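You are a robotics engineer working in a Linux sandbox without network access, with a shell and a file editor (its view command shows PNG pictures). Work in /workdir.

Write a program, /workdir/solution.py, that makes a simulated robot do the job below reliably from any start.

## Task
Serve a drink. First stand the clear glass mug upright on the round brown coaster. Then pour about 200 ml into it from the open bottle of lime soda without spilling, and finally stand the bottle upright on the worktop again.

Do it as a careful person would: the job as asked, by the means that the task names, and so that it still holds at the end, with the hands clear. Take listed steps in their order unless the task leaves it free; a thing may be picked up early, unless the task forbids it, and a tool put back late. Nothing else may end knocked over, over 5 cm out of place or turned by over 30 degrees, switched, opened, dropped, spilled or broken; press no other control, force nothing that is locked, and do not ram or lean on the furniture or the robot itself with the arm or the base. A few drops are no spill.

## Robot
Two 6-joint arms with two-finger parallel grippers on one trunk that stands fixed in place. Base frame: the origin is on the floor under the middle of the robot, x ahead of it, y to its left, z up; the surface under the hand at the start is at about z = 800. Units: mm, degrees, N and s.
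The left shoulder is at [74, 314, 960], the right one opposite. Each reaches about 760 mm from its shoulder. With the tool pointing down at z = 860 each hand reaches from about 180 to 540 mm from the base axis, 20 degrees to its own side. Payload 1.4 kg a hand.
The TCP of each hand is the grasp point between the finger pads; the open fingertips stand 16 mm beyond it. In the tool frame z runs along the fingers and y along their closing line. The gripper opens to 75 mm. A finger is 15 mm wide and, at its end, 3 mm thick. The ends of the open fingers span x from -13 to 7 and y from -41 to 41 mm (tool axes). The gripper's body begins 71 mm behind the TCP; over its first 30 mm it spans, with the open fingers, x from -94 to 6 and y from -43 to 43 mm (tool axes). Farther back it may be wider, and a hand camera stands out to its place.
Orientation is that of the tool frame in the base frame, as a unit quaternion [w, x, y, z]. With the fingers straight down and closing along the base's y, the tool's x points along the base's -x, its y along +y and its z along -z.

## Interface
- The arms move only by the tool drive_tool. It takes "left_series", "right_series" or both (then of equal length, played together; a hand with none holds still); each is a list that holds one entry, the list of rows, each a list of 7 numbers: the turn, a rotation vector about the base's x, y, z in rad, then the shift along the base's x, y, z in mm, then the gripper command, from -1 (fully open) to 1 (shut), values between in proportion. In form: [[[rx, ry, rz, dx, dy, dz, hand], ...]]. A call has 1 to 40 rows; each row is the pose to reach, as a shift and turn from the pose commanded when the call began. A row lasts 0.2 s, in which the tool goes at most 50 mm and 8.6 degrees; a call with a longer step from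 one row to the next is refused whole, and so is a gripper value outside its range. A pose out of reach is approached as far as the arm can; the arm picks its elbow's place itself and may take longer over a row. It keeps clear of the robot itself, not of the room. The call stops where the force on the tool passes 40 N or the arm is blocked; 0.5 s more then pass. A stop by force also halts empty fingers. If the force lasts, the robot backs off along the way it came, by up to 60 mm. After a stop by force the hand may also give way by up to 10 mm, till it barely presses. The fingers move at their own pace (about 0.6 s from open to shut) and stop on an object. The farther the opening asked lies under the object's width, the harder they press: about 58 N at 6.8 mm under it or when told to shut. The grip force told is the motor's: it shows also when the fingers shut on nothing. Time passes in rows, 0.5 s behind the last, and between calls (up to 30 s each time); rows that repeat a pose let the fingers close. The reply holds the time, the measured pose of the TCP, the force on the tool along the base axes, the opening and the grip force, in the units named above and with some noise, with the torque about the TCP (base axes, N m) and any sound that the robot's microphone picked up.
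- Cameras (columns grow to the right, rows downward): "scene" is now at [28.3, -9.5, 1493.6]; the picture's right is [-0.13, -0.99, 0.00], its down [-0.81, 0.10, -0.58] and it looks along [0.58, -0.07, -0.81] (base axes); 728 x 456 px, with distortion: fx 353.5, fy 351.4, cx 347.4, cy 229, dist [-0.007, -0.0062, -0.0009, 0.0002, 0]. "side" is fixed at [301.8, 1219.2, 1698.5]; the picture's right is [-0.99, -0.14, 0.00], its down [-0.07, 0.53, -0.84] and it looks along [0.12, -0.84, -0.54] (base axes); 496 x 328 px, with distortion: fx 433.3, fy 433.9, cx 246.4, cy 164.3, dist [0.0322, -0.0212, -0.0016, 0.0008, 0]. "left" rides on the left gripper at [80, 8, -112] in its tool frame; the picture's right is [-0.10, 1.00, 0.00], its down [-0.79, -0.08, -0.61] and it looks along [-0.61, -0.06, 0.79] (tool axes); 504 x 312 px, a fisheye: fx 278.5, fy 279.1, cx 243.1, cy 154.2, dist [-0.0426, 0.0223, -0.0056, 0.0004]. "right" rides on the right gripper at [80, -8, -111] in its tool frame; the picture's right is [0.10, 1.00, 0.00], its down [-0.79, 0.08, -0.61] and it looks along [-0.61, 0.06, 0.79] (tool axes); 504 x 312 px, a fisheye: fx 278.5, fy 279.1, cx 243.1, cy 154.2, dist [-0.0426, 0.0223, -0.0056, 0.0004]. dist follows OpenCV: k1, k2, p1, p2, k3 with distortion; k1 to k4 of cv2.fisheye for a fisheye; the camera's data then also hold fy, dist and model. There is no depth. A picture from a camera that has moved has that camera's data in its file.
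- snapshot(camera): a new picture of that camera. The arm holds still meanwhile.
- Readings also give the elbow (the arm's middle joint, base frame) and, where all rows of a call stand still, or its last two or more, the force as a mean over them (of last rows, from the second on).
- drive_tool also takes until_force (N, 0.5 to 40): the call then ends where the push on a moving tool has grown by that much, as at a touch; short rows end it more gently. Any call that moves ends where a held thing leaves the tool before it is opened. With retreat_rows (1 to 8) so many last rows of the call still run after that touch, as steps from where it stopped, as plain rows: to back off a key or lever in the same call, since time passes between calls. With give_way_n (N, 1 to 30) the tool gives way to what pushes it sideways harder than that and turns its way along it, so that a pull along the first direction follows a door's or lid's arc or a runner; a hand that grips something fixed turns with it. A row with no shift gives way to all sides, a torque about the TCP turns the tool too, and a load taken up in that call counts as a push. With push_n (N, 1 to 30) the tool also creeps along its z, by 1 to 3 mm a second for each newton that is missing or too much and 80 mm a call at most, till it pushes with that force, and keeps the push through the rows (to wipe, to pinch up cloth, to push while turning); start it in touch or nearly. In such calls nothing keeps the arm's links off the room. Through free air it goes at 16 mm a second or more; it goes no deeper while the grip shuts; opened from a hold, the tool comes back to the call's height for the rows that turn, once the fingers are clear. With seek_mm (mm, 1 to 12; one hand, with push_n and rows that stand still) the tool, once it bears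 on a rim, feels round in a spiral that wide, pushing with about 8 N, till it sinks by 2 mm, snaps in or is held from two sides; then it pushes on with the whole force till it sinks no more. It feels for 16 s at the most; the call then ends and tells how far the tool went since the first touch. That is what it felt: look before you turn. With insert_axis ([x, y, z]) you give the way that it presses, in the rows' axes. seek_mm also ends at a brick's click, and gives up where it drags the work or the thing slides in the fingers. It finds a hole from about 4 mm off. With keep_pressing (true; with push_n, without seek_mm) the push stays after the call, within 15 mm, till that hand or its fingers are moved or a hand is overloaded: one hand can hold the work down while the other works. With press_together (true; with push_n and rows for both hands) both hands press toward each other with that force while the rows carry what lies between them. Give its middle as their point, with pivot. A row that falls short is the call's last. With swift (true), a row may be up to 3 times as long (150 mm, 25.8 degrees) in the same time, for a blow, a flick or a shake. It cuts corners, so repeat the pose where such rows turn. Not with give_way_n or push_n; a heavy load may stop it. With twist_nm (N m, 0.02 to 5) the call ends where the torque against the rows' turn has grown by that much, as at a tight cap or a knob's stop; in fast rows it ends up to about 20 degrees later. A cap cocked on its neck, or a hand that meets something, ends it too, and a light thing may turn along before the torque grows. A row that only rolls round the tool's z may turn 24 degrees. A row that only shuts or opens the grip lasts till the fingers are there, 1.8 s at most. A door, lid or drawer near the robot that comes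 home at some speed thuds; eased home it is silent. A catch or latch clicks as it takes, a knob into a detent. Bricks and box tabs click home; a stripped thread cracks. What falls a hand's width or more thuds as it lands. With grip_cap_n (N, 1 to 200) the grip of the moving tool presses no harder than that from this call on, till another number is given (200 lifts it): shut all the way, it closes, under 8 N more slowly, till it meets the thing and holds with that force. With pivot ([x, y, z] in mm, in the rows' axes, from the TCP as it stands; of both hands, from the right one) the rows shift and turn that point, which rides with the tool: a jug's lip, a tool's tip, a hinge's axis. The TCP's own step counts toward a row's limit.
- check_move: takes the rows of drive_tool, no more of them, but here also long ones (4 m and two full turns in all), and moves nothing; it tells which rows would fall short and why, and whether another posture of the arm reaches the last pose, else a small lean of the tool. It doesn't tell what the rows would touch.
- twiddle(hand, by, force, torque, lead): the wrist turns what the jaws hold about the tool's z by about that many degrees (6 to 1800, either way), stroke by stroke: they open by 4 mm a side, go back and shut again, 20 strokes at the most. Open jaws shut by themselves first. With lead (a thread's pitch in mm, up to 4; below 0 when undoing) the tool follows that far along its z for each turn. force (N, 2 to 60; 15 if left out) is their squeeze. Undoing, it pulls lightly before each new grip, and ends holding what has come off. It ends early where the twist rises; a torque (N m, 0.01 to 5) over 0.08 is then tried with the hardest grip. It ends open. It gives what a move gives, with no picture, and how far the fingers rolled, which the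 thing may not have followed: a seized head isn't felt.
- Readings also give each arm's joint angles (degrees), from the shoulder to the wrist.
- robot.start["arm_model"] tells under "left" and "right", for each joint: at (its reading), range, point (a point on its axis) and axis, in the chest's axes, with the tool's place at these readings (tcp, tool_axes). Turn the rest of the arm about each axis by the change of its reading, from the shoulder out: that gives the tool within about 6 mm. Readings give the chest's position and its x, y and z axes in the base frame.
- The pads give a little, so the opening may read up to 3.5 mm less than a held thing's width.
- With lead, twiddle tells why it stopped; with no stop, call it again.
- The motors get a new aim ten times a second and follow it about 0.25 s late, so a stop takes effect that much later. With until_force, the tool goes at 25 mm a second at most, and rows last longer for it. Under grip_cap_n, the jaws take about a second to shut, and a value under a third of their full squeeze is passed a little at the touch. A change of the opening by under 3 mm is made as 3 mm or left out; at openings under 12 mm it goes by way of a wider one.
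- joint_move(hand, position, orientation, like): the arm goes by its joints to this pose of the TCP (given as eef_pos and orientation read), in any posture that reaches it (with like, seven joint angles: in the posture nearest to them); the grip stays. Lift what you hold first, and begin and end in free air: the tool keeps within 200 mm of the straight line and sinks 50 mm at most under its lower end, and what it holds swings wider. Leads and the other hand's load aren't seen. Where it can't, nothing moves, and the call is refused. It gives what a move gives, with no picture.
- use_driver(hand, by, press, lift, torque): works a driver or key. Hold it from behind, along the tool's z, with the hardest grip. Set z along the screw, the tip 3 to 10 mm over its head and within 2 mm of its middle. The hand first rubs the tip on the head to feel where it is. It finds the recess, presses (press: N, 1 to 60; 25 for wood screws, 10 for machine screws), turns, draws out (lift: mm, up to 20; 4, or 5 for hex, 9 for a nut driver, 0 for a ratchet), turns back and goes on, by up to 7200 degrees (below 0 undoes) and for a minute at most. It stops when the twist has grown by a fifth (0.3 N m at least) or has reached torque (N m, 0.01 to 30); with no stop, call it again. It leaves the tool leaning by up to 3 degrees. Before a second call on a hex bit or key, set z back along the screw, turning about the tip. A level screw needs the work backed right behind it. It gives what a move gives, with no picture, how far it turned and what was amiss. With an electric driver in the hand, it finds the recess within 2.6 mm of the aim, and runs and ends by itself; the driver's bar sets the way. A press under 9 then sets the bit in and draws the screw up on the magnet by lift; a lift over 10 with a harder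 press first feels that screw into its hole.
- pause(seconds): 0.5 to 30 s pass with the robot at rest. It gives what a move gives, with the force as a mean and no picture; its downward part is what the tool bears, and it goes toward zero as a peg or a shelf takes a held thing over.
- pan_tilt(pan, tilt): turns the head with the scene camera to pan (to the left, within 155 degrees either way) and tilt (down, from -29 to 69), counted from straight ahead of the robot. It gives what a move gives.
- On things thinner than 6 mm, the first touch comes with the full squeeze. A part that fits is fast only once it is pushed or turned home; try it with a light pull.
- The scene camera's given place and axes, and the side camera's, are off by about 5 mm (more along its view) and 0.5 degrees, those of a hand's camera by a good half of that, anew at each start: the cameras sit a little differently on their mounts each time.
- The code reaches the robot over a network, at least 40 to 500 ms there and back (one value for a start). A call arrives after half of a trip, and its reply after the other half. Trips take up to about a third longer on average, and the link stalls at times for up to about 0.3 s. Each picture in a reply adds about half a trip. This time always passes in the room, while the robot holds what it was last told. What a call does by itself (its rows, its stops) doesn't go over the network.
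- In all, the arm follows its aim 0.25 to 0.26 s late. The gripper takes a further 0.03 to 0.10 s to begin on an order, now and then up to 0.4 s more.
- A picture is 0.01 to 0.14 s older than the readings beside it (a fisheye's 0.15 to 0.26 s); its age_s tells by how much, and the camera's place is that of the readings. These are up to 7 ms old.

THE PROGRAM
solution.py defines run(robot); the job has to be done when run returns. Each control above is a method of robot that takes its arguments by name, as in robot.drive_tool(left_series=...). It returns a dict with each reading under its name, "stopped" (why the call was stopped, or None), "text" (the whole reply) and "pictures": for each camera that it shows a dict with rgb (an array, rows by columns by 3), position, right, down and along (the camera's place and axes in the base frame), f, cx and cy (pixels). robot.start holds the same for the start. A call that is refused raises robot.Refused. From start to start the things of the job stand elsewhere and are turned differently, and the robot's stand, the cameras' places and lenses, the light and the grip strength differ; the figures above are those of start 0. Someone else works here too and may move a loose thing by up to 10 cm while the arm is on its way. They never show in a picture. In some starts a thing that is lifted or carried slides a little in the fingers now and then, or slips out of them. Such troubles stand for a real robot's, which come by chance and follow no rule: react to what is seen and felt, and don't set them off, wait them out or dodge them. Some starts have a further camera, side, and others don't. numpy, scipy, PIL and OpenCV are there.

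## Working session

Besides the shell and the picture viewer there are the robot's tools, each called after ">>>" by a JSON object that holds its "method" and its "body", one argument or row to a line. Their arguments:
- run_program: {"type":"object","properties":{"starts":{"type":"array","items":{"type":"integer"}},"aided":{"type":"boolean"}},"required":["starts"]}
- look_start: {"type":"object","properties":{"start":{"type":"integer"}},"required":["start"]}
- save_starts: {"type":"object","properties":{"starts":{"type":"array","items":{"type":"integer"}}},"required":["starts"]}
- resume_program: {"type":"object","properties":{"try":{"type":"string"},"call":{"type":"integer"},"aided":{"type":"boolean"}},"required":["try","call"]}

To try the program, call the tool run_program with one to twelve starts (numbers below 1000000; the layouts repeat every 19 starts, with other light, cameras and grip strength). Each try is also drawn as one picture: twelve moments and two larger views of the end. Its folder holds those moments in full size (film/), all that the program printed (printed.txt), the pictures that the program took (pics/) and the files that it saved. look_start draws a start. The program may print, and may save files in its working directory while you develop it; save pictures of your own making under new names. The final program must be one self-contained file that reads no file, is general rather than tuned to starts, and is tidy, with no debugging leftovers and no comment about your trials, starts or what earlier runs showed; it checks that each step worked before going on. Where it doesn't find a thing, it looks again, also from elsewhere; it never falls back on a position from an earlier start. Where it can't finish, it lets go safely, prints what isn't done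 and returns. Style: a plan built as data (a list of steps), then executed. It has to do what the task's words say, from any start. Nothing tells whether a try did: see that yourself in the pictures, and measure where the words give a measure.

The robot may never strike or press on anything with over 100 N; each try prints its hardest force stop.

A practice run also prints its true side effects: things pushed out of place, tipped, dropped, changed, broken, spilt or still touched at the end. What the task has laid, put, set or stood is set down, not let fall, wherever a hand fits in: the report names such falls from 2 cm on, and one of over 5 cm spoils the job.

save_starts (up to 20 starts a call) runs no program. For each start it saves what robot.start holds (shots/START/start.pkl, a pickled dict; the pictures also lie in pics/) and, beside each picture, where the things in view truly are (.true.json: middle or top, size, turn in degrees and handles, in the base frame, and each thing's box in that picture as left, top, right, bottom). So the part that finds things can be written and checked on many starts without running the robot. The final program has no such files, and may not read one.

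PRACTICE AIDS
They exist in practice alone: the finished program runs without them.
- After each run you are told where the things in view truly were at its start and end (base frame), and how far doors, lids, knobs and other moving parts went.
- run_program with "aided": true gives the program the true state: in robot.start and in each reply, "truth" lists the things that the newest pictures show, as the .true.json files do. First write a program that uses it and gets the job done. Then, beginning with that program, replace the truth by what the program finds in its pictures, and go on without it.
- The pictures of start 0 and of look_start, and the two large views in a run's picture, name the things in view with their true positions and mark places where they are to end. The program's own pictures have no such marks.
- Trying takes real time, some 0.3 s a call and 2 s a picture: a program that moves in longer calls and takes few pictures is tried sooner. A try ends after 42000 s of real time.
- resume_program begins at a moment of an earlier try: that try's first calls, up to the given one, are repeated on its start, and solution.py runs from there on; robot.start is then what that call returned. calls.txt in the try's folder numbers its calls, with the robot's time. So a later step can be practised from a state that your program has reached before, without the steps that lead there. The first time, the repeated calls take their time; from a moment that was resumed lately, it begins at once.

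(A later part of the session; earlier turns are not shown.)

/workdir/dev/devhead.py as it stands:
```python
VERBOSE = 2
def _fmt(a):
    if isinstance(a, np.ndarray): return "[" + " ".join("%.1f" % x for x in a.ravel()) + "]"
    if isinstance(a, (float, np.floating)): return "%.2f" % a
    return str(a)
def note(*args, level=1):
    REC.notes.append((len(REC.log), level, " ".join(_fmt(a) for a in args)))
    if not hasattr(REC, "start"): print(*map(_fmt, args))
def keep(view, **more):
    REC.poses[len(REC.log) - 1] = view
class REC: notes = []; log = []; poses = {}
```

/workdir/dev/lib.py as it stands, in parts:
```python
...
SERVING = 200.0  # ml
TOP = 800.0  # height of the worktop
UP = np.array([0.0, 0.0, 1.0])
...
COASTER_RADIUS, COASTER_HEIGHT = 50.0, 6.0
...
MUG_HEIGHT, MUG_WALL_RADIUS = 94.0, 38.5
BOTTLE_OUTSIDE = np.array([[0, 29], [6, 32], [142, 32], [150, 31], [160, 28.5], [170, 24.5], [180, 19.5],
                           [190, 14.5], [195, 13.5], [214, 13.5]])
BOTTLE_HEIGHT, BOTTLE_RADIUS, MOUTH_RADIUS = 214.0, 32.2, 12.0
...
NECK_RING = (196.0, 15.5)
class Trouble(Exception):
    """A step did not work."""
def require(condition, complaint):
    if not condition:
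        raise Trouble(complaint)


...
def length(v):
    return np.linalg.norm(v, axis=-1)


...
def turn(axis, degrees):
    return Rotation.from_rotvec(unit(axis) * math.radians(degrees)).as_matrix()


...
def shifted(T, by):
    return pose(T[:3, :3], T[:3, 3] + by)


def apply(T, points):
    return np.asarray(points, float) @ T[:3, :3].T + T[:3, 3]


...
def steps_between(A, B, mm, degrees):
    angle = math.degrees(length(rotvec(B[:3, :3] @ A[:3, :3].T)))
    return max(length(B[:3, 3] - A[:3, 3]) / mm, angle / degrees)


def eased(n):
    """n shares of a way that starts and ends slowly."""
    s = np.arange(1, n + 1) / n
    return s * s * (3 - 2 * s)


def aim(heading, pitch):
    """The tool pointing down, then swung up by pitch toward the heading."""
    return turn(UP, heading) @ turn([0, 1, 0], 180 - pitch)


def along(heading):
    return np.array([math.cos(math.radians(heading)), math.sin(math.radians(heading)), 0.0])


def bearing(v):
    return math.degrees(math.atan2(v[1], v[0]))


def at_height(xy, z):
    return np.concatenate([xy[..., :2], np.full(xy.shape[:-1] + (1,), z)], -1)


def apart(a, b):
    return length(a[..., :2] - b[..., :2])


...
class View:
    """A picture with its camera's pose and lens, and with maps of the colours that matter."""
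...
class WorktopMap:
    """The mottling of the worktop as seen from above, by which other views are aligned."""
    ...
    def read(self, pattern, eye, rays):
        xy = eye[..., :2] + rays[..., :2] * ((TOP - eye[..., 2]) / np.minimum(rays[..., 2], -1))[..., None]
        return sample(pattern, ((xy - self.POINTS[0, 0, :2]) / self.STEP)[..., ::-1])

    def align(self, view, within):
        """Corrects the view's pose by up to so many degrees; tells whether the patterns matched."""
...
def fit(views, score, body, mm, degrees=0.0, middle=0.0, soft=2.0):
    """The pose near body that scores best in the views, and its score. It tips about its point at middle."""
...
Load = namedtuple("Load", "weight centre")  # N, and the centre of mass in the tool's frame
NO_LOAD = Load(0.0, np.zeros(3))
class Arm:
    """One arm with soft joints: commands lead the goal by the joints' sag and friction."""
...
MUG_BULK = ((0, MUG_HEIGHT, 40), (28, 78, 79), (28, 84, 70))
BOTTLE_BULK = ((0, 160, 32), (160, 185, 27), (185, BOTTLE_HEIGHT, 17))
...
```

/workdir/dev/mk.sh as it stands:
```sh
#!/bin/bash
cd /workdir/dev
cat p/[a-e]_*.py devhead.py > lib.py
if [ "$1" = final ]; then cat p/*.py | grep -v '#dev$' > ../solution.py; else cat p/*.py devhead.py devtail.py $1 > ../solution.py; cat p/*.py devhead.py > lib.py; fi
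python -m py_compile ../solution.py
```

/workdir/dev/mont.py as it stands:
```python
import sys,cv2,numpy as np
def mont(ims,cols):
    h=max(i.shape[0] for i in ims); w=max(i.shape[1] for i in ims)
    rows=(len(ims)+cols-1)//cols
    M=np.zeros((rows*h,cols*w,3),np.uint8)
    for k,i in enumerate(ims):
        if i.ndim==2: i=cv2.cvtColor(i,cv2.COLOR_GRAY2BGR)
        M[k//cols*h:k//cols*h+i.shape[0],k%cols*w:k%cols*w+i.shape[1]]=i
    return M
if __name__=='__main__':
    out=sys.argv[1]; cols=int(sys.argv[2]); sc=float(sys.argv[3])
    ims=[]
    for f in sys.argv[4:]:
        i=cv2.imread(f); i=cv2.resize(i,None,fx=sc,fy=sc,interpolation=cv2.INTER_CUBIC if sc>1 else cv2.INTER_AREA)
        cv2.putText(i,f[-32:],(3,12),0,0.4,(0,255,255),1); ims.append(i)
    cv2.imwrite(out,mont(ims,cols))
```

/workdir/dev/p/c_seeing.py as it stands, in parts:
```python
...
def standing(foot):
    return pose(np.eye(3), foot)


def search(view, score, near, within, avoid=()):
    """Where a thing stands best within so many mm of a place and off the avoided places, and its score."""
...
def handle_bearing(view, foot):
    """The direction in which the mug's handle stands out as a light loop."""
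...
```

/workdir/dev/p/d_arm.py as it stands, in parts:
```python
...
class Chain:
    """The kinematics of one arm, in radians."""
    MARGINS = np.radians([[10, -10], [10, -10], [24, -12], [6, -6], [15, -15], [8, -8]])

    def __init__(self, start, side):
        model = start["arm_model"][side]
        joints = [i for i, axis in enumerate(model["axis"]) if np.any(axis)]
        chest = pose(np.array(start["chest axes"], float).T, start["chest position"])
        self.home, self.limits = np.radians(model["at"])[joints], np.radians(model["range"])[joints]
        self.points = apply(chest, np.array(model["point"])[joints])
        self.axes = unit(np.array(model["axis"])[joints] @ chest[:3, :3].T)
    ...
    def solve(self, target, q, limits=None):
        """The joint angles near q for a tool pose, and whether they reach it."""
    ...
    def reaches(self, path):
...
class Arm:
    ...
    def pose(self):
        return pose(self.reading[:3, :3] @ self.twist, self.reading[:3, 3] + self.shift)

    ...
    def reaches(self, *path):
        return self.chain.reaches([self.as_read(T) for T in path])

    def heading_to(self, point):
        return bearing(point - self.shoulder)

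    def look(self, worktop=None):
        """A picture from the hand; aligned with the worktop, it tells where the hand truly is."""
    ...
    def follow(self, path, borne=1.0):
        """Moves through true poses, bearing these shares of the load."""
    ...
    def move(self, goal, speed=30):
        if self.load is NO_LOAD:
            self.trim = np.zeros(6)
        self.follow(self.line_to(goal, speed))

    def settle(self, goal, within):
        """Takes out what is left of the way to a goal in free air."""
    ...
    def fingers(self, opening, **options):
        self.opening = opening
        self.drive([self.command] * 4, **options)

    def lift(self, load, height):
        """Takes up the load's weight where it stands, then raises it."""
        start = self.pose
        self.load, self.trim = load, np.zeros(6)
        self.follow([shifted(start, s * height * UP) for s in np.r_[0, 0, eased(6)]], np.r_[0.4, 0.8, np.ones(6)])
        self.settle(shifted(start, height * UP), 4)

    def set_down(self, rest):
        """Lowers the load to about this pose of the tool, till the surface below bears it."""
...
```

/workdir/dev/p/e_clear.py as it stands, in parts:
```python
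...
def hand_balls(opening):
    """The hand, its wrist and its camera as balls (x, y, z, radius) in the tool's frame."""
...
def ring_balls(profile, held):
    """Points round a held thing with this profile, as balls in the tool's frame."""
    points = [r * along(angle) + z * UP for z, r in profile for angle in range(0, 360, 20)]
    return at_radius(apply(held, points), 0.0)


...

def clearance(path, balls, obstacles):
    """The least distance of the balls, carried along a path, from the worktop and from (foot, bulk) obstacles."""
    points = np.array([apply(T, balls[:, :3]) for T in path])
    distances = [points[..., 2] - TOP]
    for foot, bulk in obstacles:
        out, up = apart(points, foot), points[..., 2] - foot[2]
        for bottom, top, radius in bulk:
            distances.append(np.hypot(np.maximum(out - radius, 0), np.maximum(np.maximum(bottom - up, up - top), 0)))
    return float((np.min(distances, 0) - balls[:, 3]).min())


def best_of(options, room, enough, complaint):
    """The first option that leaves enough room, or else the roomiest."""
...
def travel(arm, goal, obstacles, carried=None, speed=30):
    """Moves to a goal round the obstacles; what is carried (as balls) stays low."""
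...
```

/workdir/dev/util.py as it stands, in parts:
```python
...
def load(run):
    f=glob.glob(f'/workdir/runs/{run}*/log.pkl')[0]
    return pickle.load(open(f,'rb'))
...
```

```bash
cd /workdir/dev/p
cat > f_job.py <<'E'
# ---------------------------------------------------------------- the job

MUG_WEIGHT, BOTTLE_WEIGHT = 3.0, 4.7  # N
PINCH_HEIGHT = 83.0  # on the mug's wall
CLASP_HEIGHT, CLASP_PITCH, CLASP_FORCE = 98.0, 74.0, 22.0  # on the thin plastic bottle
CARRY_HEIGHT = 28.0
HEAD = (3.0, 52.0)  # pan and tilt
PARKED = {"left": pose(aim(30, 20), [300, 440, 1070]), "right": pose(aim(-10, 15), [340, -350, 1070])}
WORK_AREA = (np.array([500.0, 0.0, TOP]), 470.0)
SHOVE = 130.0  # how far round its last place a thing is looked for

# For each tilt of the bottle: how far its lip is short of the mug's middle and above its rim, and how far
# the hand has gone round to the bottle's upper side.
LIP_PATH = np.array([[0, 130, 146, 15], [10, 100, 147, 19], [20, 70, 140, 24], [30, 48, 128, 30], [40, 32, 110, 37],
                     [50, 22, 86, 44], [60, 17, 60, 50], [65, 16, 50, 50], [70, 16, 41, 50], [75, 16, 34, 50],
                     [80, 16, 27, 50], [85, 16, 22, 50], [90, 16, 18, 50], [100, 16, 17, 50]], float)
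DRY_TILT, LAST_TILT = 50.0, 98.0


class Job:
    """The robot, and what is known of the things. A thing's place is the middle of its foot."""

    def __init__(self, robot):
        self.robot = robot
        self.left, self.right = Arm(robot, "left"), Arm(robot, "right")
        self.worktop = self.head_pose = None
        self.mug = self.coaster = self.bottle = None
        self.held = None  # the pose of the thing in a hand, in the tool's frame
        self.held_gap = None
        self.direction = None  # in which the bottle is tipped
        self.tilt = 0.0
        self.served = 0.0

    def head_view(self):
        return View(self.robot.snapshot(camera="scene")["pictures"]["scene"])

    def mug_obstacle(self):
        return [(self.mug, MUG_BULK)]

    def bottle_obstacle(self):
        return [(self.bottle, BOTTLE_BULK)]

    def obstacles(self):
        return self.mug_obstacle() + self.bottle_obstacle()

    def mug_on_coaster(self):
        return self.mug is not None and apart(self.mug, self.coaster) < 15

    def holds(self, arm):
        return arm.load is not NO_LOAD and abs(arm.gap - self.held_gap) < 3.5


def tool_before(foot, heading, pitch, back, height, aside=0.0):
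    return pose(aim(heading, pitch), foot - back * along(heading) + aside * along(heading + 90) + height * UP)


def rise(arm):
    """Straight up above everything, the fingers swinging outward where the reach asks for it."""
    start, path = arm.pose, []
    outward = along(arm.heading_to(start[:3, 3]) - 90)
    for z in np.arange(start[2, 3] + 15, PARKED[arm.side][2, 3] + 15, 25):
        options = [pose(turn(outward, swing) @ start[:3, :3], at_height(start[:3, 3], z)) for swing in range(0, 50, 3)]
        path.append(next((T for T in options if arm.reaches(T)), options[0]))
    if path:
        arm.follow(path)


def park(job):
    for arm in (job.left, job.right):
        if steps_between(arm.pose, PARKED[arm.side], 40, 10) > 1:
            rise(arm)
            arm.move(PARKED[arm.side], 40)


def far_views(job):
    """The worktop from the head, then from the hands, then with the head turned to either side."""
    for pan in (0, 25, -25):
        job.robot.pan_tilt(pan=HEAD[0] + pan, tilt=HEAD[1])
        view = job.head_view()
        if job.worktop is None:
            job.worktop = WorktopMap(view)
        elif pan:
            job.worktop.align(view, within=1.5)
        keep(view)  #dev
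        yield view
        if not pan:
            yield job.right.look(job.worktop)
            yield job.left.look(job.worktop)


def find_mug(job, view, near, within):
    """The mug on the worktop or on the coaster, where its foot shows less clearly."""
    foot, score = search(view, mug_score, at_height(near, TOP), within, [(job.bottle, 68), (job.coaster, 45)])
    if apart(near, job.coaster) < within + 45:
        on_coaster, other = search(view, mug_score, job.coaster + COASTER_HEIGHT * UP, 45)
        if other + 0.12 > score:
            foot, score = on_coaster, other + 0.12
    note("mug", foot, score)  #dev
    return foot, score


def survey(job):
    job.coaster = job.bottle = job.mug = None
    for view in far_views(job):
        if job.coaster is None:
            foot, score = search(view, coaster_score, *WORK_AREA)
            note("coaster", foot, score)  #dev
            job.coaster = foot if score > 0.45 else None
        if job.bottle is None:
            foot, score = search(view, label_score, *WORK_AREA)
            note("bottle", foot, score)  #dev
            job.bottle = foot if score > 0.18 else None
        if job.coaster is not None and job.bottle is not None:
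            foot, score = find_mug(job, view, *WORK_AREA)
            if score > 0.68:
                job.mug = foot
                break
    job.robot.pan_tilt(pan=HEAD[0], tilt=HEAD[1])


def all_found(job):
    return all(foot is not None for foot in (job.coaster, job.bottle, job.mug))


def pinch_pose(foot, heading, pitch, side, above=0.0):
    return tool_before(foot, heading, pitch, 0, PINCH_HEIGHT + above, side * MUG_WALL_RADIUS)


def pinch_heading(job, foot, pitch, sides):
    """A heading from which the left hand gets at the mug's wall here, and the room that it leaves."""
    def room(heading):
        poses = [pinch_pose(foot, heading, pitch, side, above) for side in sides for above in (0, 60)]
        poses.append(tool_before(foot, heading, pitch, 85, 125))
        return clearance(poses, hand_balls(Arm.OPEN), job.bottle_obstacle()) if job.left.reaches(*poses) else 0

    headings = job.left.heading_to(foot) + np.array([0, -15, 15, -30, 30, -45, 45])
    return best_of(headings, room, 25, "the mug cannot be reached")


def pinch_pitch(job):
    """The steepest pitch at which the left hand reaches both the mug and the coaster."""
    for pitch in (40, 46, 52):
        if job.left.reaches(*[pinch_pose(foot, job.left.heading_to(foot), pitch, side, 70)
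                              for foot in (job.mug, job.coaster) for side in (-1, 1)]):
            return pitch
    return 58


def look_at_mug(job, goal, within):
    """Looks from a pose and updates the mug's place; gives the view and whether the mug had stayed."""
    travel(job.left, goal, job.obstacles())
    view, before = job.left.look(job.worktop), job.mug
    foot, score = find_mug(job, view, before, within)
    require(score > 0.5, "the mug is not where it was")
    job.mug = foot
    return view, apart(foot, before) < 20


def reach_for_mug(job):
    """Brings the open left hand over the mug's wall, on the side away from the handle."""
    arm = job.left
    arm.fingers(Arm.OPEN)
    for _ in range(4):
        pitch = pinch_pitch(job)
        heading = pinch_heading(job, job.mug, pitch, (-1, 1))
        overlook = next((T for T in (tool_before(job.mug, heading, 25, back, 175) for back in range(90, 250, 20))
                         if arm.reaches(T)), PARKED["left"])
        high, stayed = look_at_mug(job, overlook, SHOVE)
        if not stayed:
            continue
        low, stayed = look_at_mug(job, tool_before(job.mug, heading, pitch, 85, 125), SHOVE)
        if not stayed:
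            continue
        handle = max(handle_bearing(high, job.mug), handle_bearing(low, job.mug), key=lambda found: found[1])[0]
        note("handle", handle, handle_bearing(high, job.mug), handle_bearing(low, job.mug))  #dev
        side = -1 if along(handle) @ along(heading + 90) > 0 else 1
        job.goal = pinch_pose(job.mug, heading, pitch, side)
        arm.opening = 48
        arm.move(shifted(job.goal, 40 * UP), 20)
        arm.settle(shifted(job.goal, 40 * UP), 4)
        seen, score = fit([arm.look()], mug_score, standing(job.mug), (3, 3, 1))
        note("last look", seen[:3, 3] - job.mug, score)  #dev
        if score > 0.2 and apart(seen[:3, 3], job.mug) < 12:
            return
        arm.opening = Arm.OPEN
    raise Trouble("the mug does not stay in its place")


def pick_up_mug(job):
    arm = job.left
    arm.move(job.goal, 10)
    arm.settle(job.goal, 3)
    arm.fingers(0, grip_cap_n=45)
    arm.fingers(0)
    note("gap", arm.gap)  #dev
    require(2 < arm.gap < 12, "the fingers missed the mug's wall")
    closing = arm.pose[:3, 1]
    across = closing @ (job.mug - arm.pose[:3, 3])
    foot = at_height(job.mug + (math.copysign(MUG_WALL_RADIUS, across) - across) * closing, job.mug[2])
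    job.held, job.held_gap = np.linalg.inv(arm.pose) @ pose(turn(UP, bearing(arm.pose[:3, 2])), foot), arm.gap
    arm.lift(Load(MUG_WEIGHT, apply(job.held, 42 * UP)), CARRY_HEIGHT)


def holding(job, foot, heading):
    """The tool's pose when the held thing stands here and the fingers point along the heading."""
    return pose(turn(UP, heading), foot) @ np.linalg.inv(job.held)


def place_mug(job):
    arm = job.left
    pitch = math.degrees(math.acos(-arm.pose[2, 2]))
    side = -np.sign(job.held[1, 3])
    carried = ring_balls([(0, 31), (30, 79), (80, 79), (MUG_HEIGHT, 40)], job.held)
    for _ in range(3):
        heading = pinch_heading(job, job.coaster, pitch, [side])
        hover = holding(job, job.coaster + CARRY_HEIGHT * UP, heading)
        travel(arm, hover, job.bottle_obstacle(), carried, 18)
        require(job.holds(arm), "the mug slipped out")
        arm.look(job.worktop)
        view = job.head_view()
        keep(view)  #dev
        foot, score = search(view, coaster_score, job.coaster, SHOVE)
        note("coaster", foot, score)  #dev
        if score < 0.45 or apart(foot, job.coaster) < 12:
            break
        job.coaster = foot
    job.mug = job.coaster + COASTER_HEIGHT * UP
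    arm.settle(hover, 2.5)
    require(job.holds(arm), "the mug slipped out")
    arm.set_down(holding(job, job.mug, heading))
    release_mug(job)


def release_mug(job):
    job.left.fingers(48)
    job.left.move(shifted(job.left.pose, 55 * UP), 15)
    job.left.opening = Arm.OPEN


def watch_mug(job):
    """Puts the left camera where it sees the level, with the bottle's place clear of the mug's background."""
    arm = job.left
    job.direction = job.right.heading_to(job.mug) + 75
    goal = tool_before(job.mug, job.direction - 145, 36, 88, 115)
    for _ in range(3):
        travel(arm, goal, job.obstacles())
        view = arm.look(job.worktop)
        if steps_between(arm.pose, goal, 12, 4) < 1:
            break
    foot, score = search(view, coaster_score, job.coaster, SHOVE)
    note("coaster", foot, score)  #dev
    require(score > 0.35, "the coaster is not where it was")
    job.coaster = foot
    job.mug, score = find_mug(job, view, job.mug, SHOVE)
    require(score > 0.4, "the mug is not where it was")


def clasp_pose(foot, heading, back=-2.0, above=0.0):
    return tool_before(foot, heading, CLASP_PITCH, back, CLASP_HEIGHT + above)


def clasp_heading(job, foot):
    def room(heading):
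        poses = [clasp_pose(foot, heading, back, above) for back, above in ((85, 25), (45, 0), (0, 0), (0, 50))]
        poses.append(tool_before(foot, heading, 50, 120, 200))
        return clearance(poses, hand_balls(Arm.OPEN), job.mug_obstacle()) if job.right.reaches(*poses) else 0

    headings = job.right.heading_to(foot) + np.array([0, 15, -15, 30, -30, 45, -45, 60])
    return best_of(headings, room, 25, "the bottle cannot be reached")


def reach_for_bottle(job):
    """Brings the open right hand in line with the bottle, just short of it."""
    arm = job.right
    arm.fingers(Arm.OPEN)
    for _ in range(4):
        heading = clasp_heading(job, job.bottle)
        travel(arm, tool_before(job.bottle, heading, 50, 120, 200), job.obstacles())
        view, before = arm.look(job.worktop), job.bottle
        job.bottle, score = search(view, bottle_score, before, SHOVE)
        note("bottle", job.bottle, score)  #dev
        require(score > 0.45, "the bottle is not where it was")
        if apart(job.bottle, before) > 25:
            continue
        for back, above, within in ((85, 25, 10), (45, 0, 4), (40, 0, 2)):
            goal = clasp_pose(job.bottle, heading, back, above)
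            arm.move(goal, 18)
            arm.settle(goal, within)
            seen, score = fit([arm.look()], bottle_score, standing(job.bottle), 5, 1.5, 110, soft=4)
            error = apply(seen, 110 * UP) - job.bottle - 110 * UP
            note("bottle seen off", error, np.degrees(seen[:2, 2]), score)  #dev
            if score < 0.55 or length(error) > 25:
                break
            arm.shift -= error
        else:
            job.heading = heading
            return
    raise Trouble("the bottle does not stay in its place")


def pick_up_bottle(job):
    arm, goal = job.right, clasp_pose(job.bottle, job.heading)
    arm.settle(clasp_pose(job.bottle, job.heading, 38), 2)
    arm.move(goal, 10)
    arm.settle(goal, 3)
    arm.look()  #dev
    arm.fingers(0, grip_cap_n=CLASP_FORCE)
    arm.fingers(0)
    note("gap", arm.gap)  #dev
    require(52 < arm.gap < 68, "the fingers missed the bottle")
    closing = arm.pose[:3, 1]
    job.bottle = at_height(job.bottle - (closing @ (job.bottle + CLASP_HEIGHT * UP - arm.pose[:3, 3])) * closing, TOP)
    job.held, job.held_gap = np.linalg.inv(arm.pose) @ pose(turn(UP, job.heading), job.bottle), arm.gap
    job.correction = arm.twist, arm.shift.copy()
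    arm.look()  #dev
    arm.lift(Load(BOTTLE_WEIGHT - job.served / 102, apply(job.held, 80 * UP)), CARRY_HEIGHT)
    arm.look()  #dev


def pouring(job, tilt):
    """The tool's pose at a tilt of the bottle."""
    short, above, spin = (np.interp(tilt, LIP_PATH[:, 0], column) for column in LIP_PATH.T[1:])
    tipped = turn(UP, job.direction) @ turn([0, 1, 0], tilt)
    lip = job.mug - short * along(job.direction) + (MUG_HEIGHT + above) * UP
    return pose(tipped @ turn(UP, spin - 90), lip - tipped @ [MOUTH_RADIUS, 0, BOTTLE_HEIGHT]) @ np.linalg.inv(job.held)


def tip_to(job, tilt, degrees_a_row):
    n = int(1.5 * abs(tilt - job.tilt) / degrees_a_row) + 1
    tilts, job.tilt = job.tilt + (tilt - job.tilt) * eased(n), tilt
    job.right.follow([pouring(job, t) for t in tilts])


def bottle_balls(job):
    return ring_balls([(0, 32), (40, 32), (80, 32), (110, 32), (140, 32)], job.held)


def bring_bottle(job):
    arm = job.right
    travel(arm, pouring(job, 0), job.mug_obstacle(), bottle_balls(job), 15)
    require(job.holds(arm), "the bottle slipped out")
    arm.settle(pouring(job, 0), 5)
    arm.look()  #dev
    tip_to(job, DRY_TILT, 3)
    arm.settle(pouring(job, DRY_TILT), 3)


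def pour(job):
    raise Trouble("not written")


def stand_bottle(job):
    arm = job.right
    tip_to(job, 0, 4)
    arm.twist, arm.shift = job.correction
    hover = holding(job, job.bottle + CARRY_HEIGHT * UP, job.heading)
    travel(arm, hover, job.mug_obstacle(), bottle_balls(job), 15)
    require(job.holds(arm), "the bottle slipped out")
    arm.settle(hover, 3)
    arm.look()  #dev
    arm.set_down(holding(job, job.bottle, job.heading))
    release_bottle(job)


def release_bottle(job):
    arm = job.right
    arm.fingers(Arm.OPEN)
    arm.move(shifted(arm.pose, -75 * along(bearing(arm.pose[:3, 2])) + 20 * UP), 15)


def let_go(job):
    """Stands what a hand holds where it is and draws that hand back."""
    for arm, release in ((job.left, release_mug), (job.right, release_bottle)):
        if job.holds(arm):
            if job.tilt:
                tip_to(job, 0, 4)
            foot = (arm.pose @ job.held)[:3, 3]
            arm.set_down(holding(job, at_height(foot, TOP), bearing(arm.pose[:3, 2])))
        if arm.opening < Arm.OPEN:
            arm.load, arm.trim = NO_LOAD, np.zeros(6)
            release(job)
    job.tilt = 0.0


Step = namedtuple("Step", "name needed act worked")


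def always(job):
    return True


def mug_misplaced(job):
    return not job.mug_on_coaster()


def unserved(job):
    return job.served < 0.92 * SERVING


PLAN = [
    Step("clear the view", always, park, always),
    Step("find the mug, the coaster and the bottle", always, survey, all_found),
    Step("reach for the mug", mug_misplaced, reach_for_mug, always),
    Step("pick up the mug", mug_misplaced, pick_up_mug, lambda job: job.holds(job.left)),
    Step("stand the mug on the coaster", lambda job: job.holds(job.left), place_mug, always),
    Step("look at the mug on the coaster", always, watch_mug, Job.mug_on_coaster),
    Step("reach for the bottle", unserved, reach_for_bottle, always),
    Step("pick up the bottle", unserved, pick_up_bottle, lambda job: job.holds(job.right)),
    Step("bring the bottle to the mug", unserved, bring_bottle, lambda job: job.holds(job.right)),
    Step("pour", unserved, lambda job: pour(job), lambda job: not unserved(job)),
    Step("stand the bottle on the worktop", lambda job: job.holds(job.right), stand_bottle, always),
    Step("draw the hands clear", always, park, always),
]


def run(robot):
    job = Job(robot)
    for _ in range(6):
        try:
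            for step in PLAN:
                if step.needed(job):
                    robot.tag = step.name; note("==", step.name)  #dev
                    step.act(job)
                    require(step.worked(job), "it did not work")
            return
        except (Trouble, robot.Refused) as trouble:
            print(f"Trouble in the step '{step.name}': {trouble}")
            note("TROUBLE", step.name, trouble)  #dev
            let_go(job)
    print("Not done:", step.name)
E
cd /workdir/dev
cat > devtail.py <<'E'
import pickle, traceback
class Rec:
    def __init__(self, robot):
        self._r = robot; self.start = robot.start; self.Refused = robot.Refused; self.log = [("start", {}, robot.start, "")]; self.tag = ""
        self.notes = []; self.poses = {}
    def __getattr__(self, name):
        f = getattr(self._r, name)
        def call(**kw):
            r = f(**kw); self.log.append((name, kw, r, self.tag)); return r
        return call
_run = run
def run(robot):
    global REC
    REC = Rec(robot)
    try: _run(REC)
    except Exception: traceback.print_exc(); note("CRASH", traceback.format_exc())
    finally:
        pickle.dump(REC.log, open("log.pkl", "wb"))
        pickle.dump({i: v.pose for i, v in REC.poses.items()}, open("poses.pkl", "wb"))
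        t = 0; clock = []
        for e in REC.log: t = e[2].get("clock", t); clock.append(t)
        open("notes.txt", "w").write("".join(f"{i:3d} {clock[i-1]:5.0f} L{l} {s}\n" for i, l, s in REC.notes))
E
cat > x1.py <<'E'
def pour(job):
    arm = job.right
    def all3():
        arm.look(job.worktop); v = job.head_view(); keep(v); job.left.look()
    all3(); arm.settle(pouring(job, DRY_TILT), 2); all3()
    for t in (58, 64, 68, 71):
        tip_to(job, t, 2); arm.settle(pouring(job, t), 3); job.left.look()
    all3()
    for t in np.arange(72, 87.1, 1.0):
        arm.load = Load(BOTTLE_WEIGHT - max(0, t - 78) * 0.2, arm.load.centre)
        tip_to(job, t, 1); arm.settle(pouring(job, t), 3); job.left.look()
    for k in range(4): job.robot.pause(seconds=1.5); job.left.look()
    all3()
    tip_to(job, 65, 5); job.robot.pause(seconds=1.5); job.left.look()
    job.served = 200
E
./mk.sh x1.py; cat > t_reach.py <<'E'
import sys,time; sys.path.insert(0,'/workdir/dev')
from util import *; import lib; from lib import *
lib.note=lambda *a,**k: None
for s in map(int,sys.argv[1:]):
    d=pickle.load(open(f'/workdir/shots/{s}/start.pkl','rb'))
    T={}
    for f in glob.glob(f'/workdir/shots/{s}/pics/*.true.json'):
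        for t in json.load(open(f))['things']: T[t['name']]=t
    class R: start=d
    j=Job(R); m=T['glass mug']; t0=time.time()
    j.mug=at_height(np.array(m['centre'])-19.5*along(m['yaw']),TOP); j.coaster=at_height(np.array(T['coaster']['centre']),TOP); j.bottle=at_height(np.array(T['bottle of lime soda']['centre']),TOP)
    p=pinch_pitch(j); h=pinch_heading(j,j.mug,p,(-1,1))-j.left.heading_to(j.mug); h2=pinch_heading(j,j.coaster,p,(-1,1))-j.left.heading_to(j.coaster)
    j.mug=j.coaster+6*UP; j.direction=j.right.heading_to(j.mug)+75
    W=tool_before(j.mug,j.direction-145,36,88,115)
    hb=clasp_heading(j,j.bottle); j.held=np.linalg.inv(clasp_pose(j.bottle,hb))@pose(turn(UP,hb),j.bottle)
    P=[pouring(j,t) for t in range(0,101,10)]
    LB=hand_balls(75); Lp=apply(W,LB[:,:3]); RB=np.vstack([hand_balls(60),ring_balls([(z,np.interp(z,*BOTTLE_OUTSIDE.T)) for z in range(0,215,15)],j.held)])
    hh=min((np.linalg.norm(apply(T_,RB[:,:3])[:,None]-Lp,axis=-1)-RB[:,3:]-LB[:,3]).min() for T_ in P)
    print(s,'pitch',p,'dh %.0f %.0f'%(h,h2),'watch',j.left.reaches(W),'%.0f'%clearance([W],LB,j.obstacles()),'clasp %.0f'%(hb-j.right.heading_to(j.bottle)),'pour',''.join('.' if j.right.reaches(T_) else 'X' for T_ in P),
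      'hand-mug',[round(clearance([T_],hand_balls(60),j.mug_obstacle())) for T_ in P[::2]],'hands %.0f'%hh,'%.1fs'%(time.time()-t0))
E
python t_reach.py $(seq 0 18)
```

```text
0 pitch 40 dh 0 0 watch True 23 clasp 30 pour ........... hand-mug [44, 29, 18, 19, 14, 13] hands -11 0.0s
1 pitch 40 dh 0 0 watch True 23 clasp 30 pour ........... hand-mug [44, 29, 18, 19, 14, 13] hands -11 0.0s
2 pitch 40 dh 0 0 watch True 23 clasp 30 pour ........... hand-mug [44, 29, 18, 19, 14, 13] hands -11 0.0s
3 pitch 46 dh 0 0 watch True 23 clasp 0 pour ........... hand-mug [44, 29, 18, 19, 14, 13] hands -11 0.0s
4 pitch 40 dh 0 0 watch True 23 clasp 0 pour ........... hand-mug [44, 29, 18, 19, 14, 13] hands -11 0.0s
5 pitch 40 dh 0 0 watch True 23 clasp 0 pour ........... hand-mug [44, 29, 18, 19, 14, 13] hands -11 0.0s
6 pitch 40 dh 0 0 watch True 23 clasp 0 pour ........... hand-mug [44, 29, 18, 19, 14, 13] hands -11 0.0s
7 pitch 40 dh 0 0 watch True 23 clasp 0 pour ........... hand-mug [44, 29, 18, 19, 14, 13] hands -11 0.0s
8 pitch 40 dh 0 0 watch True 23 clasp 15 pour ........... hand-mug [44, 29, 18, 19, 14, 13] hands -11 0.0s
9 pitch 52 dh 0 0 watch True 23 clasp 30 pour ........... hand-mug [44, 29, 18, 19, 14, 13] hands -11 0.1s
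10 pitch 40 dh 0 0 watch True 23 clasp 30 pour ........... hand-mug [44, 29, 18, 19, 14, 13] hands -11 0.0s
11 pitch 40 dh 0 0 watch True 23 clasp 30 pour ......XXXXX hand-mug [44, 29, 18, 19, 14, 13] hands -11 0.1s
12 pitch 40 dh 0 0 watch True 23 clasp 45 pour ........... hand-mug [44, 29, 18, 19, 14, 13] hands -11 0.1sTraceback (most recent call last):
  File "/workdir/dev/t_reach.py", line 15, in <module>
    hb=clasp_heading(j,j.bottle); j.held=np.linalg.inv(clasp_pose(j.bottle,hb))@pose(turn(UP,hb),j.bottle)
  File "/workdir/dev/lib.py", line 908, in clasp_heading
    return best_of(headings, room, 25, "the bottle cannot be reached")
  File "/workdir/dev/lib.py", line 617, in best_of
    require(most > 3, complaint)
    ~~~~~~~^^^^^^^^^^^^^^^^^^^^^
  File "/workdir/dev/lib.py", line 36, in require
    raise Trouble(complaint)
lib.Trouble: the bottle cannot be reached
```

```bash
cd /workdir/dev; python - <<'E'
from util import *; import lib; from lib import *
lib.note=lambda *a,**k: None
d=pickle.load(open(f'/workdir/shots/13/start.pkl','rb'))
class R: start=d
j=Job(R); b=np.array([399,-274,800.]); c=j.right.chain
for dh in (0,20,40,60,-30,-50):
    h=j.right.heading_to(b)+dh
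    print(dh,[ (np.degrees(c.solve(T,c.home)[0]).round().astype(int).tolist()[1:],c.solve(T,c.home)[1]) for T in (clasp_pose(b,h,85,25),clasp_pose(b,h,45,0),clasp_pose(b,h,0,0),tool_before(b,h,50,120,200))])
j.mug=np.array([619,92,806.]); j.held=np.linalg.inv(clasp_pose(b,0))@standing(b)
for dd in (75,65,55,45):
    j.direction=j.right.heading_to(j.mug)+dd
    print(dd,[np.degrees(c.solve(pouring(j,t),c.home)[0]).round().astype(int).tolist()[1:] for t in (0,50,70,90)])
LB=hand_balls(75); RB=np.vstack([hand_balls(60),ring_balls([(z,np.interp(z,*BOTTLE_OUTSIDE.T)) for z in range(0,215,15)],j.held)])
for back in (88,110,130,150):
  row=[]
  for beta in (-175,-165,-155,-145,-135,-120,-100,-80):
    W=tool_before(j.mug,j.direction+beta,36,back,115); Lp=apply(W,LB[:,:3])
    row.append([round((np.linalg.norm(apply(pouring(j,t),RB[:,:3])[:,None]-Lp,axis=-1)-RB[:,3:]-LB[:,3]).min()) for t in (0,50,70,90)])
  print(back,row)
E
```

```text
0 [([-61, 175, -11, 90, 0], np.False_), ([-23, 175, -49, 90, 0], np.False_), ([-7, 169, -57, 90, 0], np.True_), ([-50, 140, 39, 90, 0], np.True_)]
20 [([-37, 171, -18, 40, -20], np.True_), ([-15, 172, -46, 49, -14], np.True_), ([-4, 165, -52, 57, -11], np.True_), ([-38, 135, 45, 55, -37], np.True_)]
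40 [([-8, 146, 18, 18, -65], np.True_), ([-3, 155, -17, 23, -42], np.True_), ([2, 154, -34, 31, -28], np.True_), ([-14, 119, 63, 41, -74], np.True_)]
60 [([24, 111, 81, 20, -118], np.False_), ([20, 120, 55, 17, -106], np.True_), ([13, 130, 22, 17, -75], np.True_), ([9, 97, 86, 41, -105], np.True_)]
-30 [([-23, 162, -9, 155, 37], np.True_), ([-9, 165, -36, 146, 25], np.True_), ([-1, 161, -46, 137, 18], np.True_), ([-27, 128, 53, 134, 55], np.True_)]
-50 [([9, 127, 54, 164, 101], np.True_), ([6, 139, 16, 163, 70], np.True_), ([5, 144, -12, 158, 45], np.True_), ([-3, 108, 74, 140, 90], np.True_)]
75 [[48, 79, -20, 75, -4], [62, 36, 36, 82, -57], [76, 9, 57, 96, -70], [67, 30, 47, 114, -79]]
65 [[42, 90, -26, 88, -1], [55, 50, 28, 91, -49], [72, 17, 55, 103, -60], [66, 31, 51, 121, -68]]
55 [[38, 97, -28, 101, 3], [52, 56, 27, 100, -40], [71, 19, 57, 110, -50], [65, 32, 57, 126, -56]]
45 [[35, 101, -28, 115, 8], [51, 57, 29, 109, -30], [80, 2, 72, 117, -39], [64, 34, 63, 130, -44]]
88 [[115, 58, 59, 40], [106, 50, 50, 28], [96, 41, 40, 16], [84, 32, 30, 4], [72, 20, 20, -7], [53, 1, 5, -19], [27, -24, -12, -41], [4, -35, -23, -45]]
110 [[137, 79, 80, 59], [128, 70, 71, 46], [117, 60, 61, 32], [105, 51, 50, 18], [93, 40, 39, 4], [71, 20, 21, -16], [41, -8, -5, -31], [9, -33, -34, -59]]
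130 [[157, 98, 100, 78], [148, 89, 90, 64], [137, 79, 80, 49], [125, 69, 68, 33], [111, 58, 57, 17], [88, 38, 31, -6], [54, 10, -2, -30], [19, -15, -30, -49]]
150 [[177, 117, 119, 96], [168, 108, 109, 82], [157, 98, 99, 66], [144, 87, 87, 50], [130, 77, 72, 33], [106, 57, 44, 8], [70, 29, 7, -19], [31, -5, -23, -31]]
```

```bash
cd /workdir/dev; python - <<'E'
from util import *; import lib; from lib import *
lib.note=lambda *a,**k: None
d=pickle.load(open(f'/workdir/shots/13/start.pkl','rb'))
class R: start=d
j=Job(R); b=np.array([399,-274,800.]); c=j.right.chain
j.mug=np.array([619,92,806.]); j.held=np.linalg.inv(clasp_pose(b,0))@standing(b)
LB=hand_balls(75); RB=hand_balls(60); base=LIP_PATH[:,3].copy()
for sp in (25,30,35,40,45,50,60):
  LIP_PATH[:,3]=base*sp/50
  for dd in (85,75,65):
    j.direction=j.right.heading_to(j.mug)+dd
    W=tool_before(j.mug,j.direction-155,36,115,115); Lp=apply(W,LB[:,:3])
    print(sp,dd,'j4',[round(np.degrees(c.solve(pouring(j,t),c.home)[0])[2]) for t in (60,70,80,90)],'mug',[round(clearance([pouring(j,t)],RB,j.mug_obstacle())) for t in (40,50,60,70,80,90,98)],
      'hands',[round((np.linalg.norm(apply(pouring(j,t),RB[:,:3])[:,None]-Lp,axis=-1)-RB[:,3:]-LB[:,3]).min()) for t in (70,80,90,98)])
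E
```

```text
25 85 j4 [62, 63, 64, 65] mug [15, 8, 2, -1, -6, -11, -8] hands [64, 54, 43, 34]
25 75 j4 [67, 67, 67, 66] mug [15, 8, 2, -1, -6, -11, -8] hands [64, 54, 43, 34]
25 65 j4 [70, 68, 66, 64] mug [15, 8, 2, -1, -6, -11, -8] hands [64, 54, 43, 34]
30 85 j4 [55, 56, 58, 59] mug [16, 10, 6, 2, -3, -7, -4] hands [65, 53, 40, 29]
30 75 j4 [62, 62, 61, 60] mug [16, 10, 6, 2, -3, -7, -4] hands [65, 53, 40, 29]
30 65 j4 [65, 63, 61, 57] mug [16, 10, 6, 2, -3, -7, -4] hands [65, 53, 40, 29]
35 85 j4 [45, 47, 49, 50] mug [17, 12, 9, 6, 1, -3, 0] hands [64, 52, 37, 25]
35 75 j4 [55, 55, 53, 52] mug [17, 12, 9, 6, 1, -3, 0] hands [64, 52, 37, 25]
35 65 j4 [60, 57, 53, 48] mug [17, 12, 9, 6, 1, -3, 0] hands [64, 52, 37, 25]
40 85 j4 [30, 33, 36, 38] mug [17, 13, 12, 9, 5, 1, 4] hands [64, 53, 35, 22]
40 75 j4 [46, 45, 42, 40] mug [17, 13, 12, 9, 5, 1, 4] hands [64, 53, 35, 22]
40 65 j4 [53, 48, 43, 34] mug [17, 13, 12, 9, 5, 1, 4] hands [64, 53, 35, 22]
45 85 j4 [29, 23, 2, 3] mug [17, 15, 16, 13, 10, 5, 8] hands [65, 54, 35, 21]
45 75 j4 [31, 27, 20, 19] mug [17, 15, 16, 13, 10, 5, 8] hands [65, 54, 35, 21]
45 65 j4 [43, 36, 23, 22] mug [17, 15, 16, 13, 10, 5, 8] hands [65, 54, 35, 21]
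50 85 j4 [10, 2, 3, 29] mug [18, 17, 19, 16, 14, 10, 13] hands [65, 57, 36, 21]
50 75 j4 [25, 9, 10, 30] mug [18, 17, 19, 16, 14, 10, 13] hands [65, 57, 36, 21]
50 65 j4 [27, 17, 2, 31] mug [18, 17, 19, 16, 14, 10, 13] hands [65, 57, 36, 21]
60 85 j4 [2, 32, 28, 28] mug [20, 20, 24, 23, 23, 19, 21] hands [68, 63, 42, 26]
60 75 j4 [2, 33, 28, 28] mug [20, 20, 24, 23, 23, 19, 21] hands [68, 63, 42, 26]
60 65 j4 [2, 35, 28, 28] mug [20, 20, 24, 23, 23, 19, 21] hands [68, 63, 42, 26]
```

```bash
cd /workdir/dev; python - <<'E'
import re
def sub(f,a,b):
    s=open(f).read(); assert s.count(a)==1,(f,a,s.count(a)); open(f,'w').write(s.replace(a,b))
f='p/f_job.py'
s=open(f).read()
i=s.index("# For each tilt of the bottle"); k=s.index("DRY_TILT, LAST_TILT")
s=s[:i]+'''# For each tilt of the bottle: how far its lip is short of the mug's middle, and the room kept from the mug.
TILTS, LIP_SHORT, LIP_ROOM = np.array(
    [[0, 130, 25], [15, 85, 25], [30, 48, 22], [40, 32, 20], [50, 22, 16], [60, 17, 11], [65, 16, 9], [70, 16, 9],
     [75, 16, 9], [80, 16, 9], [85, 16, 9], [90, 16, 9], [98, 16, 9]], float).T
'''+s[k:]
i=s.index("def pouring(job, tilt)"); k=s.index("def tip_to(")
s=s[:i]+'''def tipped_bottle(job, tilt, above, spin):
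    """The tool's pose with the bottle's lip so far above the mug's rim. As the bottle tips, the hand goes
    round toward its upper side by up to spin degrees, which keeps the lower finger off the mug."""
    tipped = turn(UP, job.direction) @ turn([0, 1, 0], tilt)
    lip = job.mug - np.interp(tilt, TILTS, LIP_SHORT) * along(job.direction) + (MUG_HEIGHT + above) * UP
    spun = tipped @ turn(UP, np.interp(tilt, [0, 60], [15, spin]) - 90)
    return pose(spun, lip - tipped @ [MOUTH_RADIUS, 0, BOTTLE_HEIGHT]) @ np.linalg.inv(job.held)


def plan_pour(job):
    """Finds the lowest way for the lip that clears the mug and the worktop and is within reach."""
    balls = np.vstack([hand_balls(job.held_gap), bottle_balls(job)])

    def lowest(tilt, room, spin):
        above = 16.0
        for _ in range(8):
            lacking = room - clearance([tipped_bottle(job, tilt, above, spin)], balls, job.mug_obstacle(),
                                       floor=TOP + CARRY_HEIGHT - room)
            above += max(lacking, 0)
        return above

    for job.spin in (55, 50, 45, 40, 35, 30, 20):
        job.lip_heights = [lowest(tilt, room, job.spin) for tilt, room in zip(TILTS, LIP_ROOM)]
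        if job.right.reaches(*[pouring(job, tilt) for tilt in TILTS]):
            note("pour plan", job.spin, np.array(job.lip_heights))  #dev
            return
    raise Trouble("the mug is out of the right hand's reach")


def pouring(job, tilt):
    return tipped_bottle(job, tilt, np.interp(tilt, TILTS, job.lip_heights), job.spin)


'''+s[k:]
open(f,'w').write(s)
sub(f,"    return ring_balls([(0, 32), (40, 32), (80, 32), (110, 32), (140, 32)], job.held)","    heights = np.r_[0:140:20, 140:BOTTLE_HEIGHT + 1:6]\n    return ring_balls([*zip(heights, np.interp(heights, *BOTTLE_OUTSIDE.T)), NECK_RING], job.held)")
sub(f,"    arm = job.right\n    travel(arm, pouring(job, 0)","    arm = job.right\n    plan_pour(job)\n    travel(arm, pouring(job, 0)")
sub(f,"job.direction - 145, 36, 88, 115)","job.direction - 155, 36, 112, 115)")
sub(f,"np.array([0, 15, -15, 30, -30, 45, -45, 60])","np.array([0, 12, -12, 24, -24, 36, -36, 48, -48, 60])")
sub('p/e_clear.py',"def clearance(path, balls, obstacles):","def clearance(path, balls, obstacles, floor=TOP):")
sub('p/e_clear.py',"distances = [points[..., 2] - TOP]","distances = [points[..., 2] - floor]")
sub('p/d_arm.py',"[24, -12], [6, -6], [15, -15]","[24, -8], [6, -6], [12, -12]")
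sub('t_reach.py',"j.direction-145,36,88,115","j.direction-155,36,112,115")
sub('t_reach.py',"    P=[pouring(j,t) for t in range(0,101,10)]","    j.held_gap=60; plan_pour(j); P=[pouring(j,t) for t in range(0,101,10)]")
sub('t_reach.py',"'hand-mug',[round(clearance([T_],hand_balls(60),j.mug_obstacle())) for T_ in P[::2]]","j.spin,np.round(j.lip_heights[4:]).astype(int)")
E
./mk.sh x1.py; python t_reach.py $(seq 0 18)
```

```text
0 pitch 40 dh 0 0 watch True 37 clasp 12 pour ........... 55 [81 55 47 40 33 27 21 16 16] hands 16 0.1s
1 pitch 40 dh 0 0 watch True 37 clasp 24 pour ........... 55 [81 55 47 40 33 27 21 16 16] hands 16 0.1s
2 pitch 40 dh 0 0 watch True 37 clasp 24 pour ........... 55 [81 55 47 40 33 27 21 16 16] hands 16 0.1s
3 pitch 46 dh 0 0 watch True 37 clasp 0 pour ........... 55 [81 55 47 40 33 27 21 16 16] hands 16 0.1s
4 pitch 40 dh 0 0 watch True 37 clasp 0 pour ........... 55 [81 55 47 40 33 27 21 16 16] hands 16 0.1s
5 pitch 40 dh 0 0 watch True 37 clasp 0 pour ........... 55 [81 55 47 40 33 27 21 16 16] hands 16 0.1s
6 pitch 40 dh 0 0 watch True 37 clasp 0 pour ........... 55 [81 55 47 40 33 27 21 16 16] hands 16 0.1s
7 pitch 40 dh 0 0 watch True 37 clasp 0 pour ........... 55 [81 55 47 40 33 27 21 16 16] hands 16 0.1s
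8 pitch 40 dh 0 0 watch True 37 clasp 0 pour ........... 55 [81 55 47 40 33 27 21 16 16] hands 16 0.1s
9 pitch 52 dh 0 0 watch True 37 clasp 24 pour ........... 55 [81 55 47 40 33 27 21 16 16] hands 16 0.1s
10 pitch 40 dh 0 0 watch True 37 clasp 24 pour ........... 55 [81 55 47 40 33 27 21 16 16] hands 16 0.1s
11 pitch 40 dh 0 0 watch True 37 clasp 24 pour ........... 40 [89 58 48 41 33 31 28 26 22] hands 18 0.1s
12 pitch 40 dh 0 0 watch True 37 clasp 48 pour ........... 55 [81 55 47 40 33 27 21 16 16] hands 16 0.1s
13 pitch 40 dh 0 0 watch True 37 clasp 36 pour ........... 55 [81 55 47 40 33 27 21 16 16] hands 16 0.1s
14 pitch 40 dh 0 0 watch True 37 clasp 24 pour ........... 55 [81 55 47 40 33 27 21 16 16] hands 16 0.1s
15 pitch 40 dh 0 -15 watch True 37 clasp 0 pour ........... 50 [84 55 47 40 33 27 21 17 16] hands 14 0.1s
16 pitch 40 dh 0 0 watch True 37 clasp 24 pour ........... 55 [81 55 47 40 33 27 21 16 16] hands 16 0.1s
17 pitch 40 dh 0 0 watch True 37 clasp 0 pour ........... 55 [81 55 47 40 33 27 21 16 16] hands 16 0.1s
18 pitch 40 dh 0 0 watch True 37 clasp 48 pour ........... 55 [81 55 47 40 33 27 21 16 16] hands 16 0.1s
```

>>> {"method": "run_program", "body": {
  "starts": [1],
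  "aided": true
}}

```text
start 1: the program ran to its end; ended at 199 s after 140 calls; force stops 0; side effects: spilled 4 ml or g; something was spilt; picture: runs/006_start1/film.png
truly, at the start (base frame, mm): glass mug middle [531.0, 318.0, 847.0], turned 59.0 degrees; coaster middle [550.0, 85.0, 803.0], turned 49.0 degrees; bottle of lime soda middle [435.0, -179.0, 907.0], turned -103.0 degrees; main worktop top [625.0, 0.0, 800.0], turned 0.0 degrees; bottle cap middle [600.0, -170.0, 808.0], turned 0.0 degrees; top drawer middle [445.0, -280.0, 636.0], slid to 0.0 (shut 0.0, open 360.0); grey and yellow cloth middle [707.0, -417.0, 825.0], its own corners [[696.0, -466.0, 804.0], [822.0, -407.0, 805.0], [777.0, -529.0, 805.0], [544.0, -424.0, 806.0]], 34% lying open; kitchen scale tare button middle [594.0, 435.0, 819.0], slid to -0.0 (shut 0.0, open 2.0); kitchen scale middle [680.0, 490.0, 809.0], turned -90.0 degrees; kettle switch middle [748.0, -64.0, 838.0], turned to 0.0 degrees (shut 0.0, open 14.0); right burner cap middle [545.0, 905.0, 841.0], turned 0.0 degrees; right pan support middle [545.0, 905.0, 835.0], turned 0.0 degrees
truly, at the end (base frame, mm): glass mug middle [565.0, 89.0, 853.0], turned 41.0 degrees; coaster middle [550.0, 85.0, 803.0], turned 49.0 degrees; bottle of lime soda middle [451.0, -168.0, 907.0], turned -98.0 degrees; main worktop top [625.0, 0.0, 800.0], turned 0.0 degrees; kitchen scale tare button middle [594.0, 435.0, 819.0], slid to -0.0 (shut 0.0, open 2.0); bottle cap middle [600.0, -170.0, 808.0], turned 0.0 degrees
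truly, parts that move: top drawer slides from 0 (shut) to 360 (open) mm: 0 at the start, 0 to 0 on the way, 0 at the end; kitchen scale tare button slides from 0 (shut) to 2 (open) mm: -0 at the start, -0 to -0 on the way, -0 at the end; kettle switch turns from 0 (shut) to 14 (open) degrees: 0 at the start, 0 to 0 on the way, 0 at the end; dial turns from 0 (shut) to 355 (open) degrees: 0 at the start, 0 to 0 on the way, 0 at the end; electric kettle lid turns from 0 (shut) to 82 (open) degrees: -0 at the start, -0 to -0 on the way, -0 at the end
```

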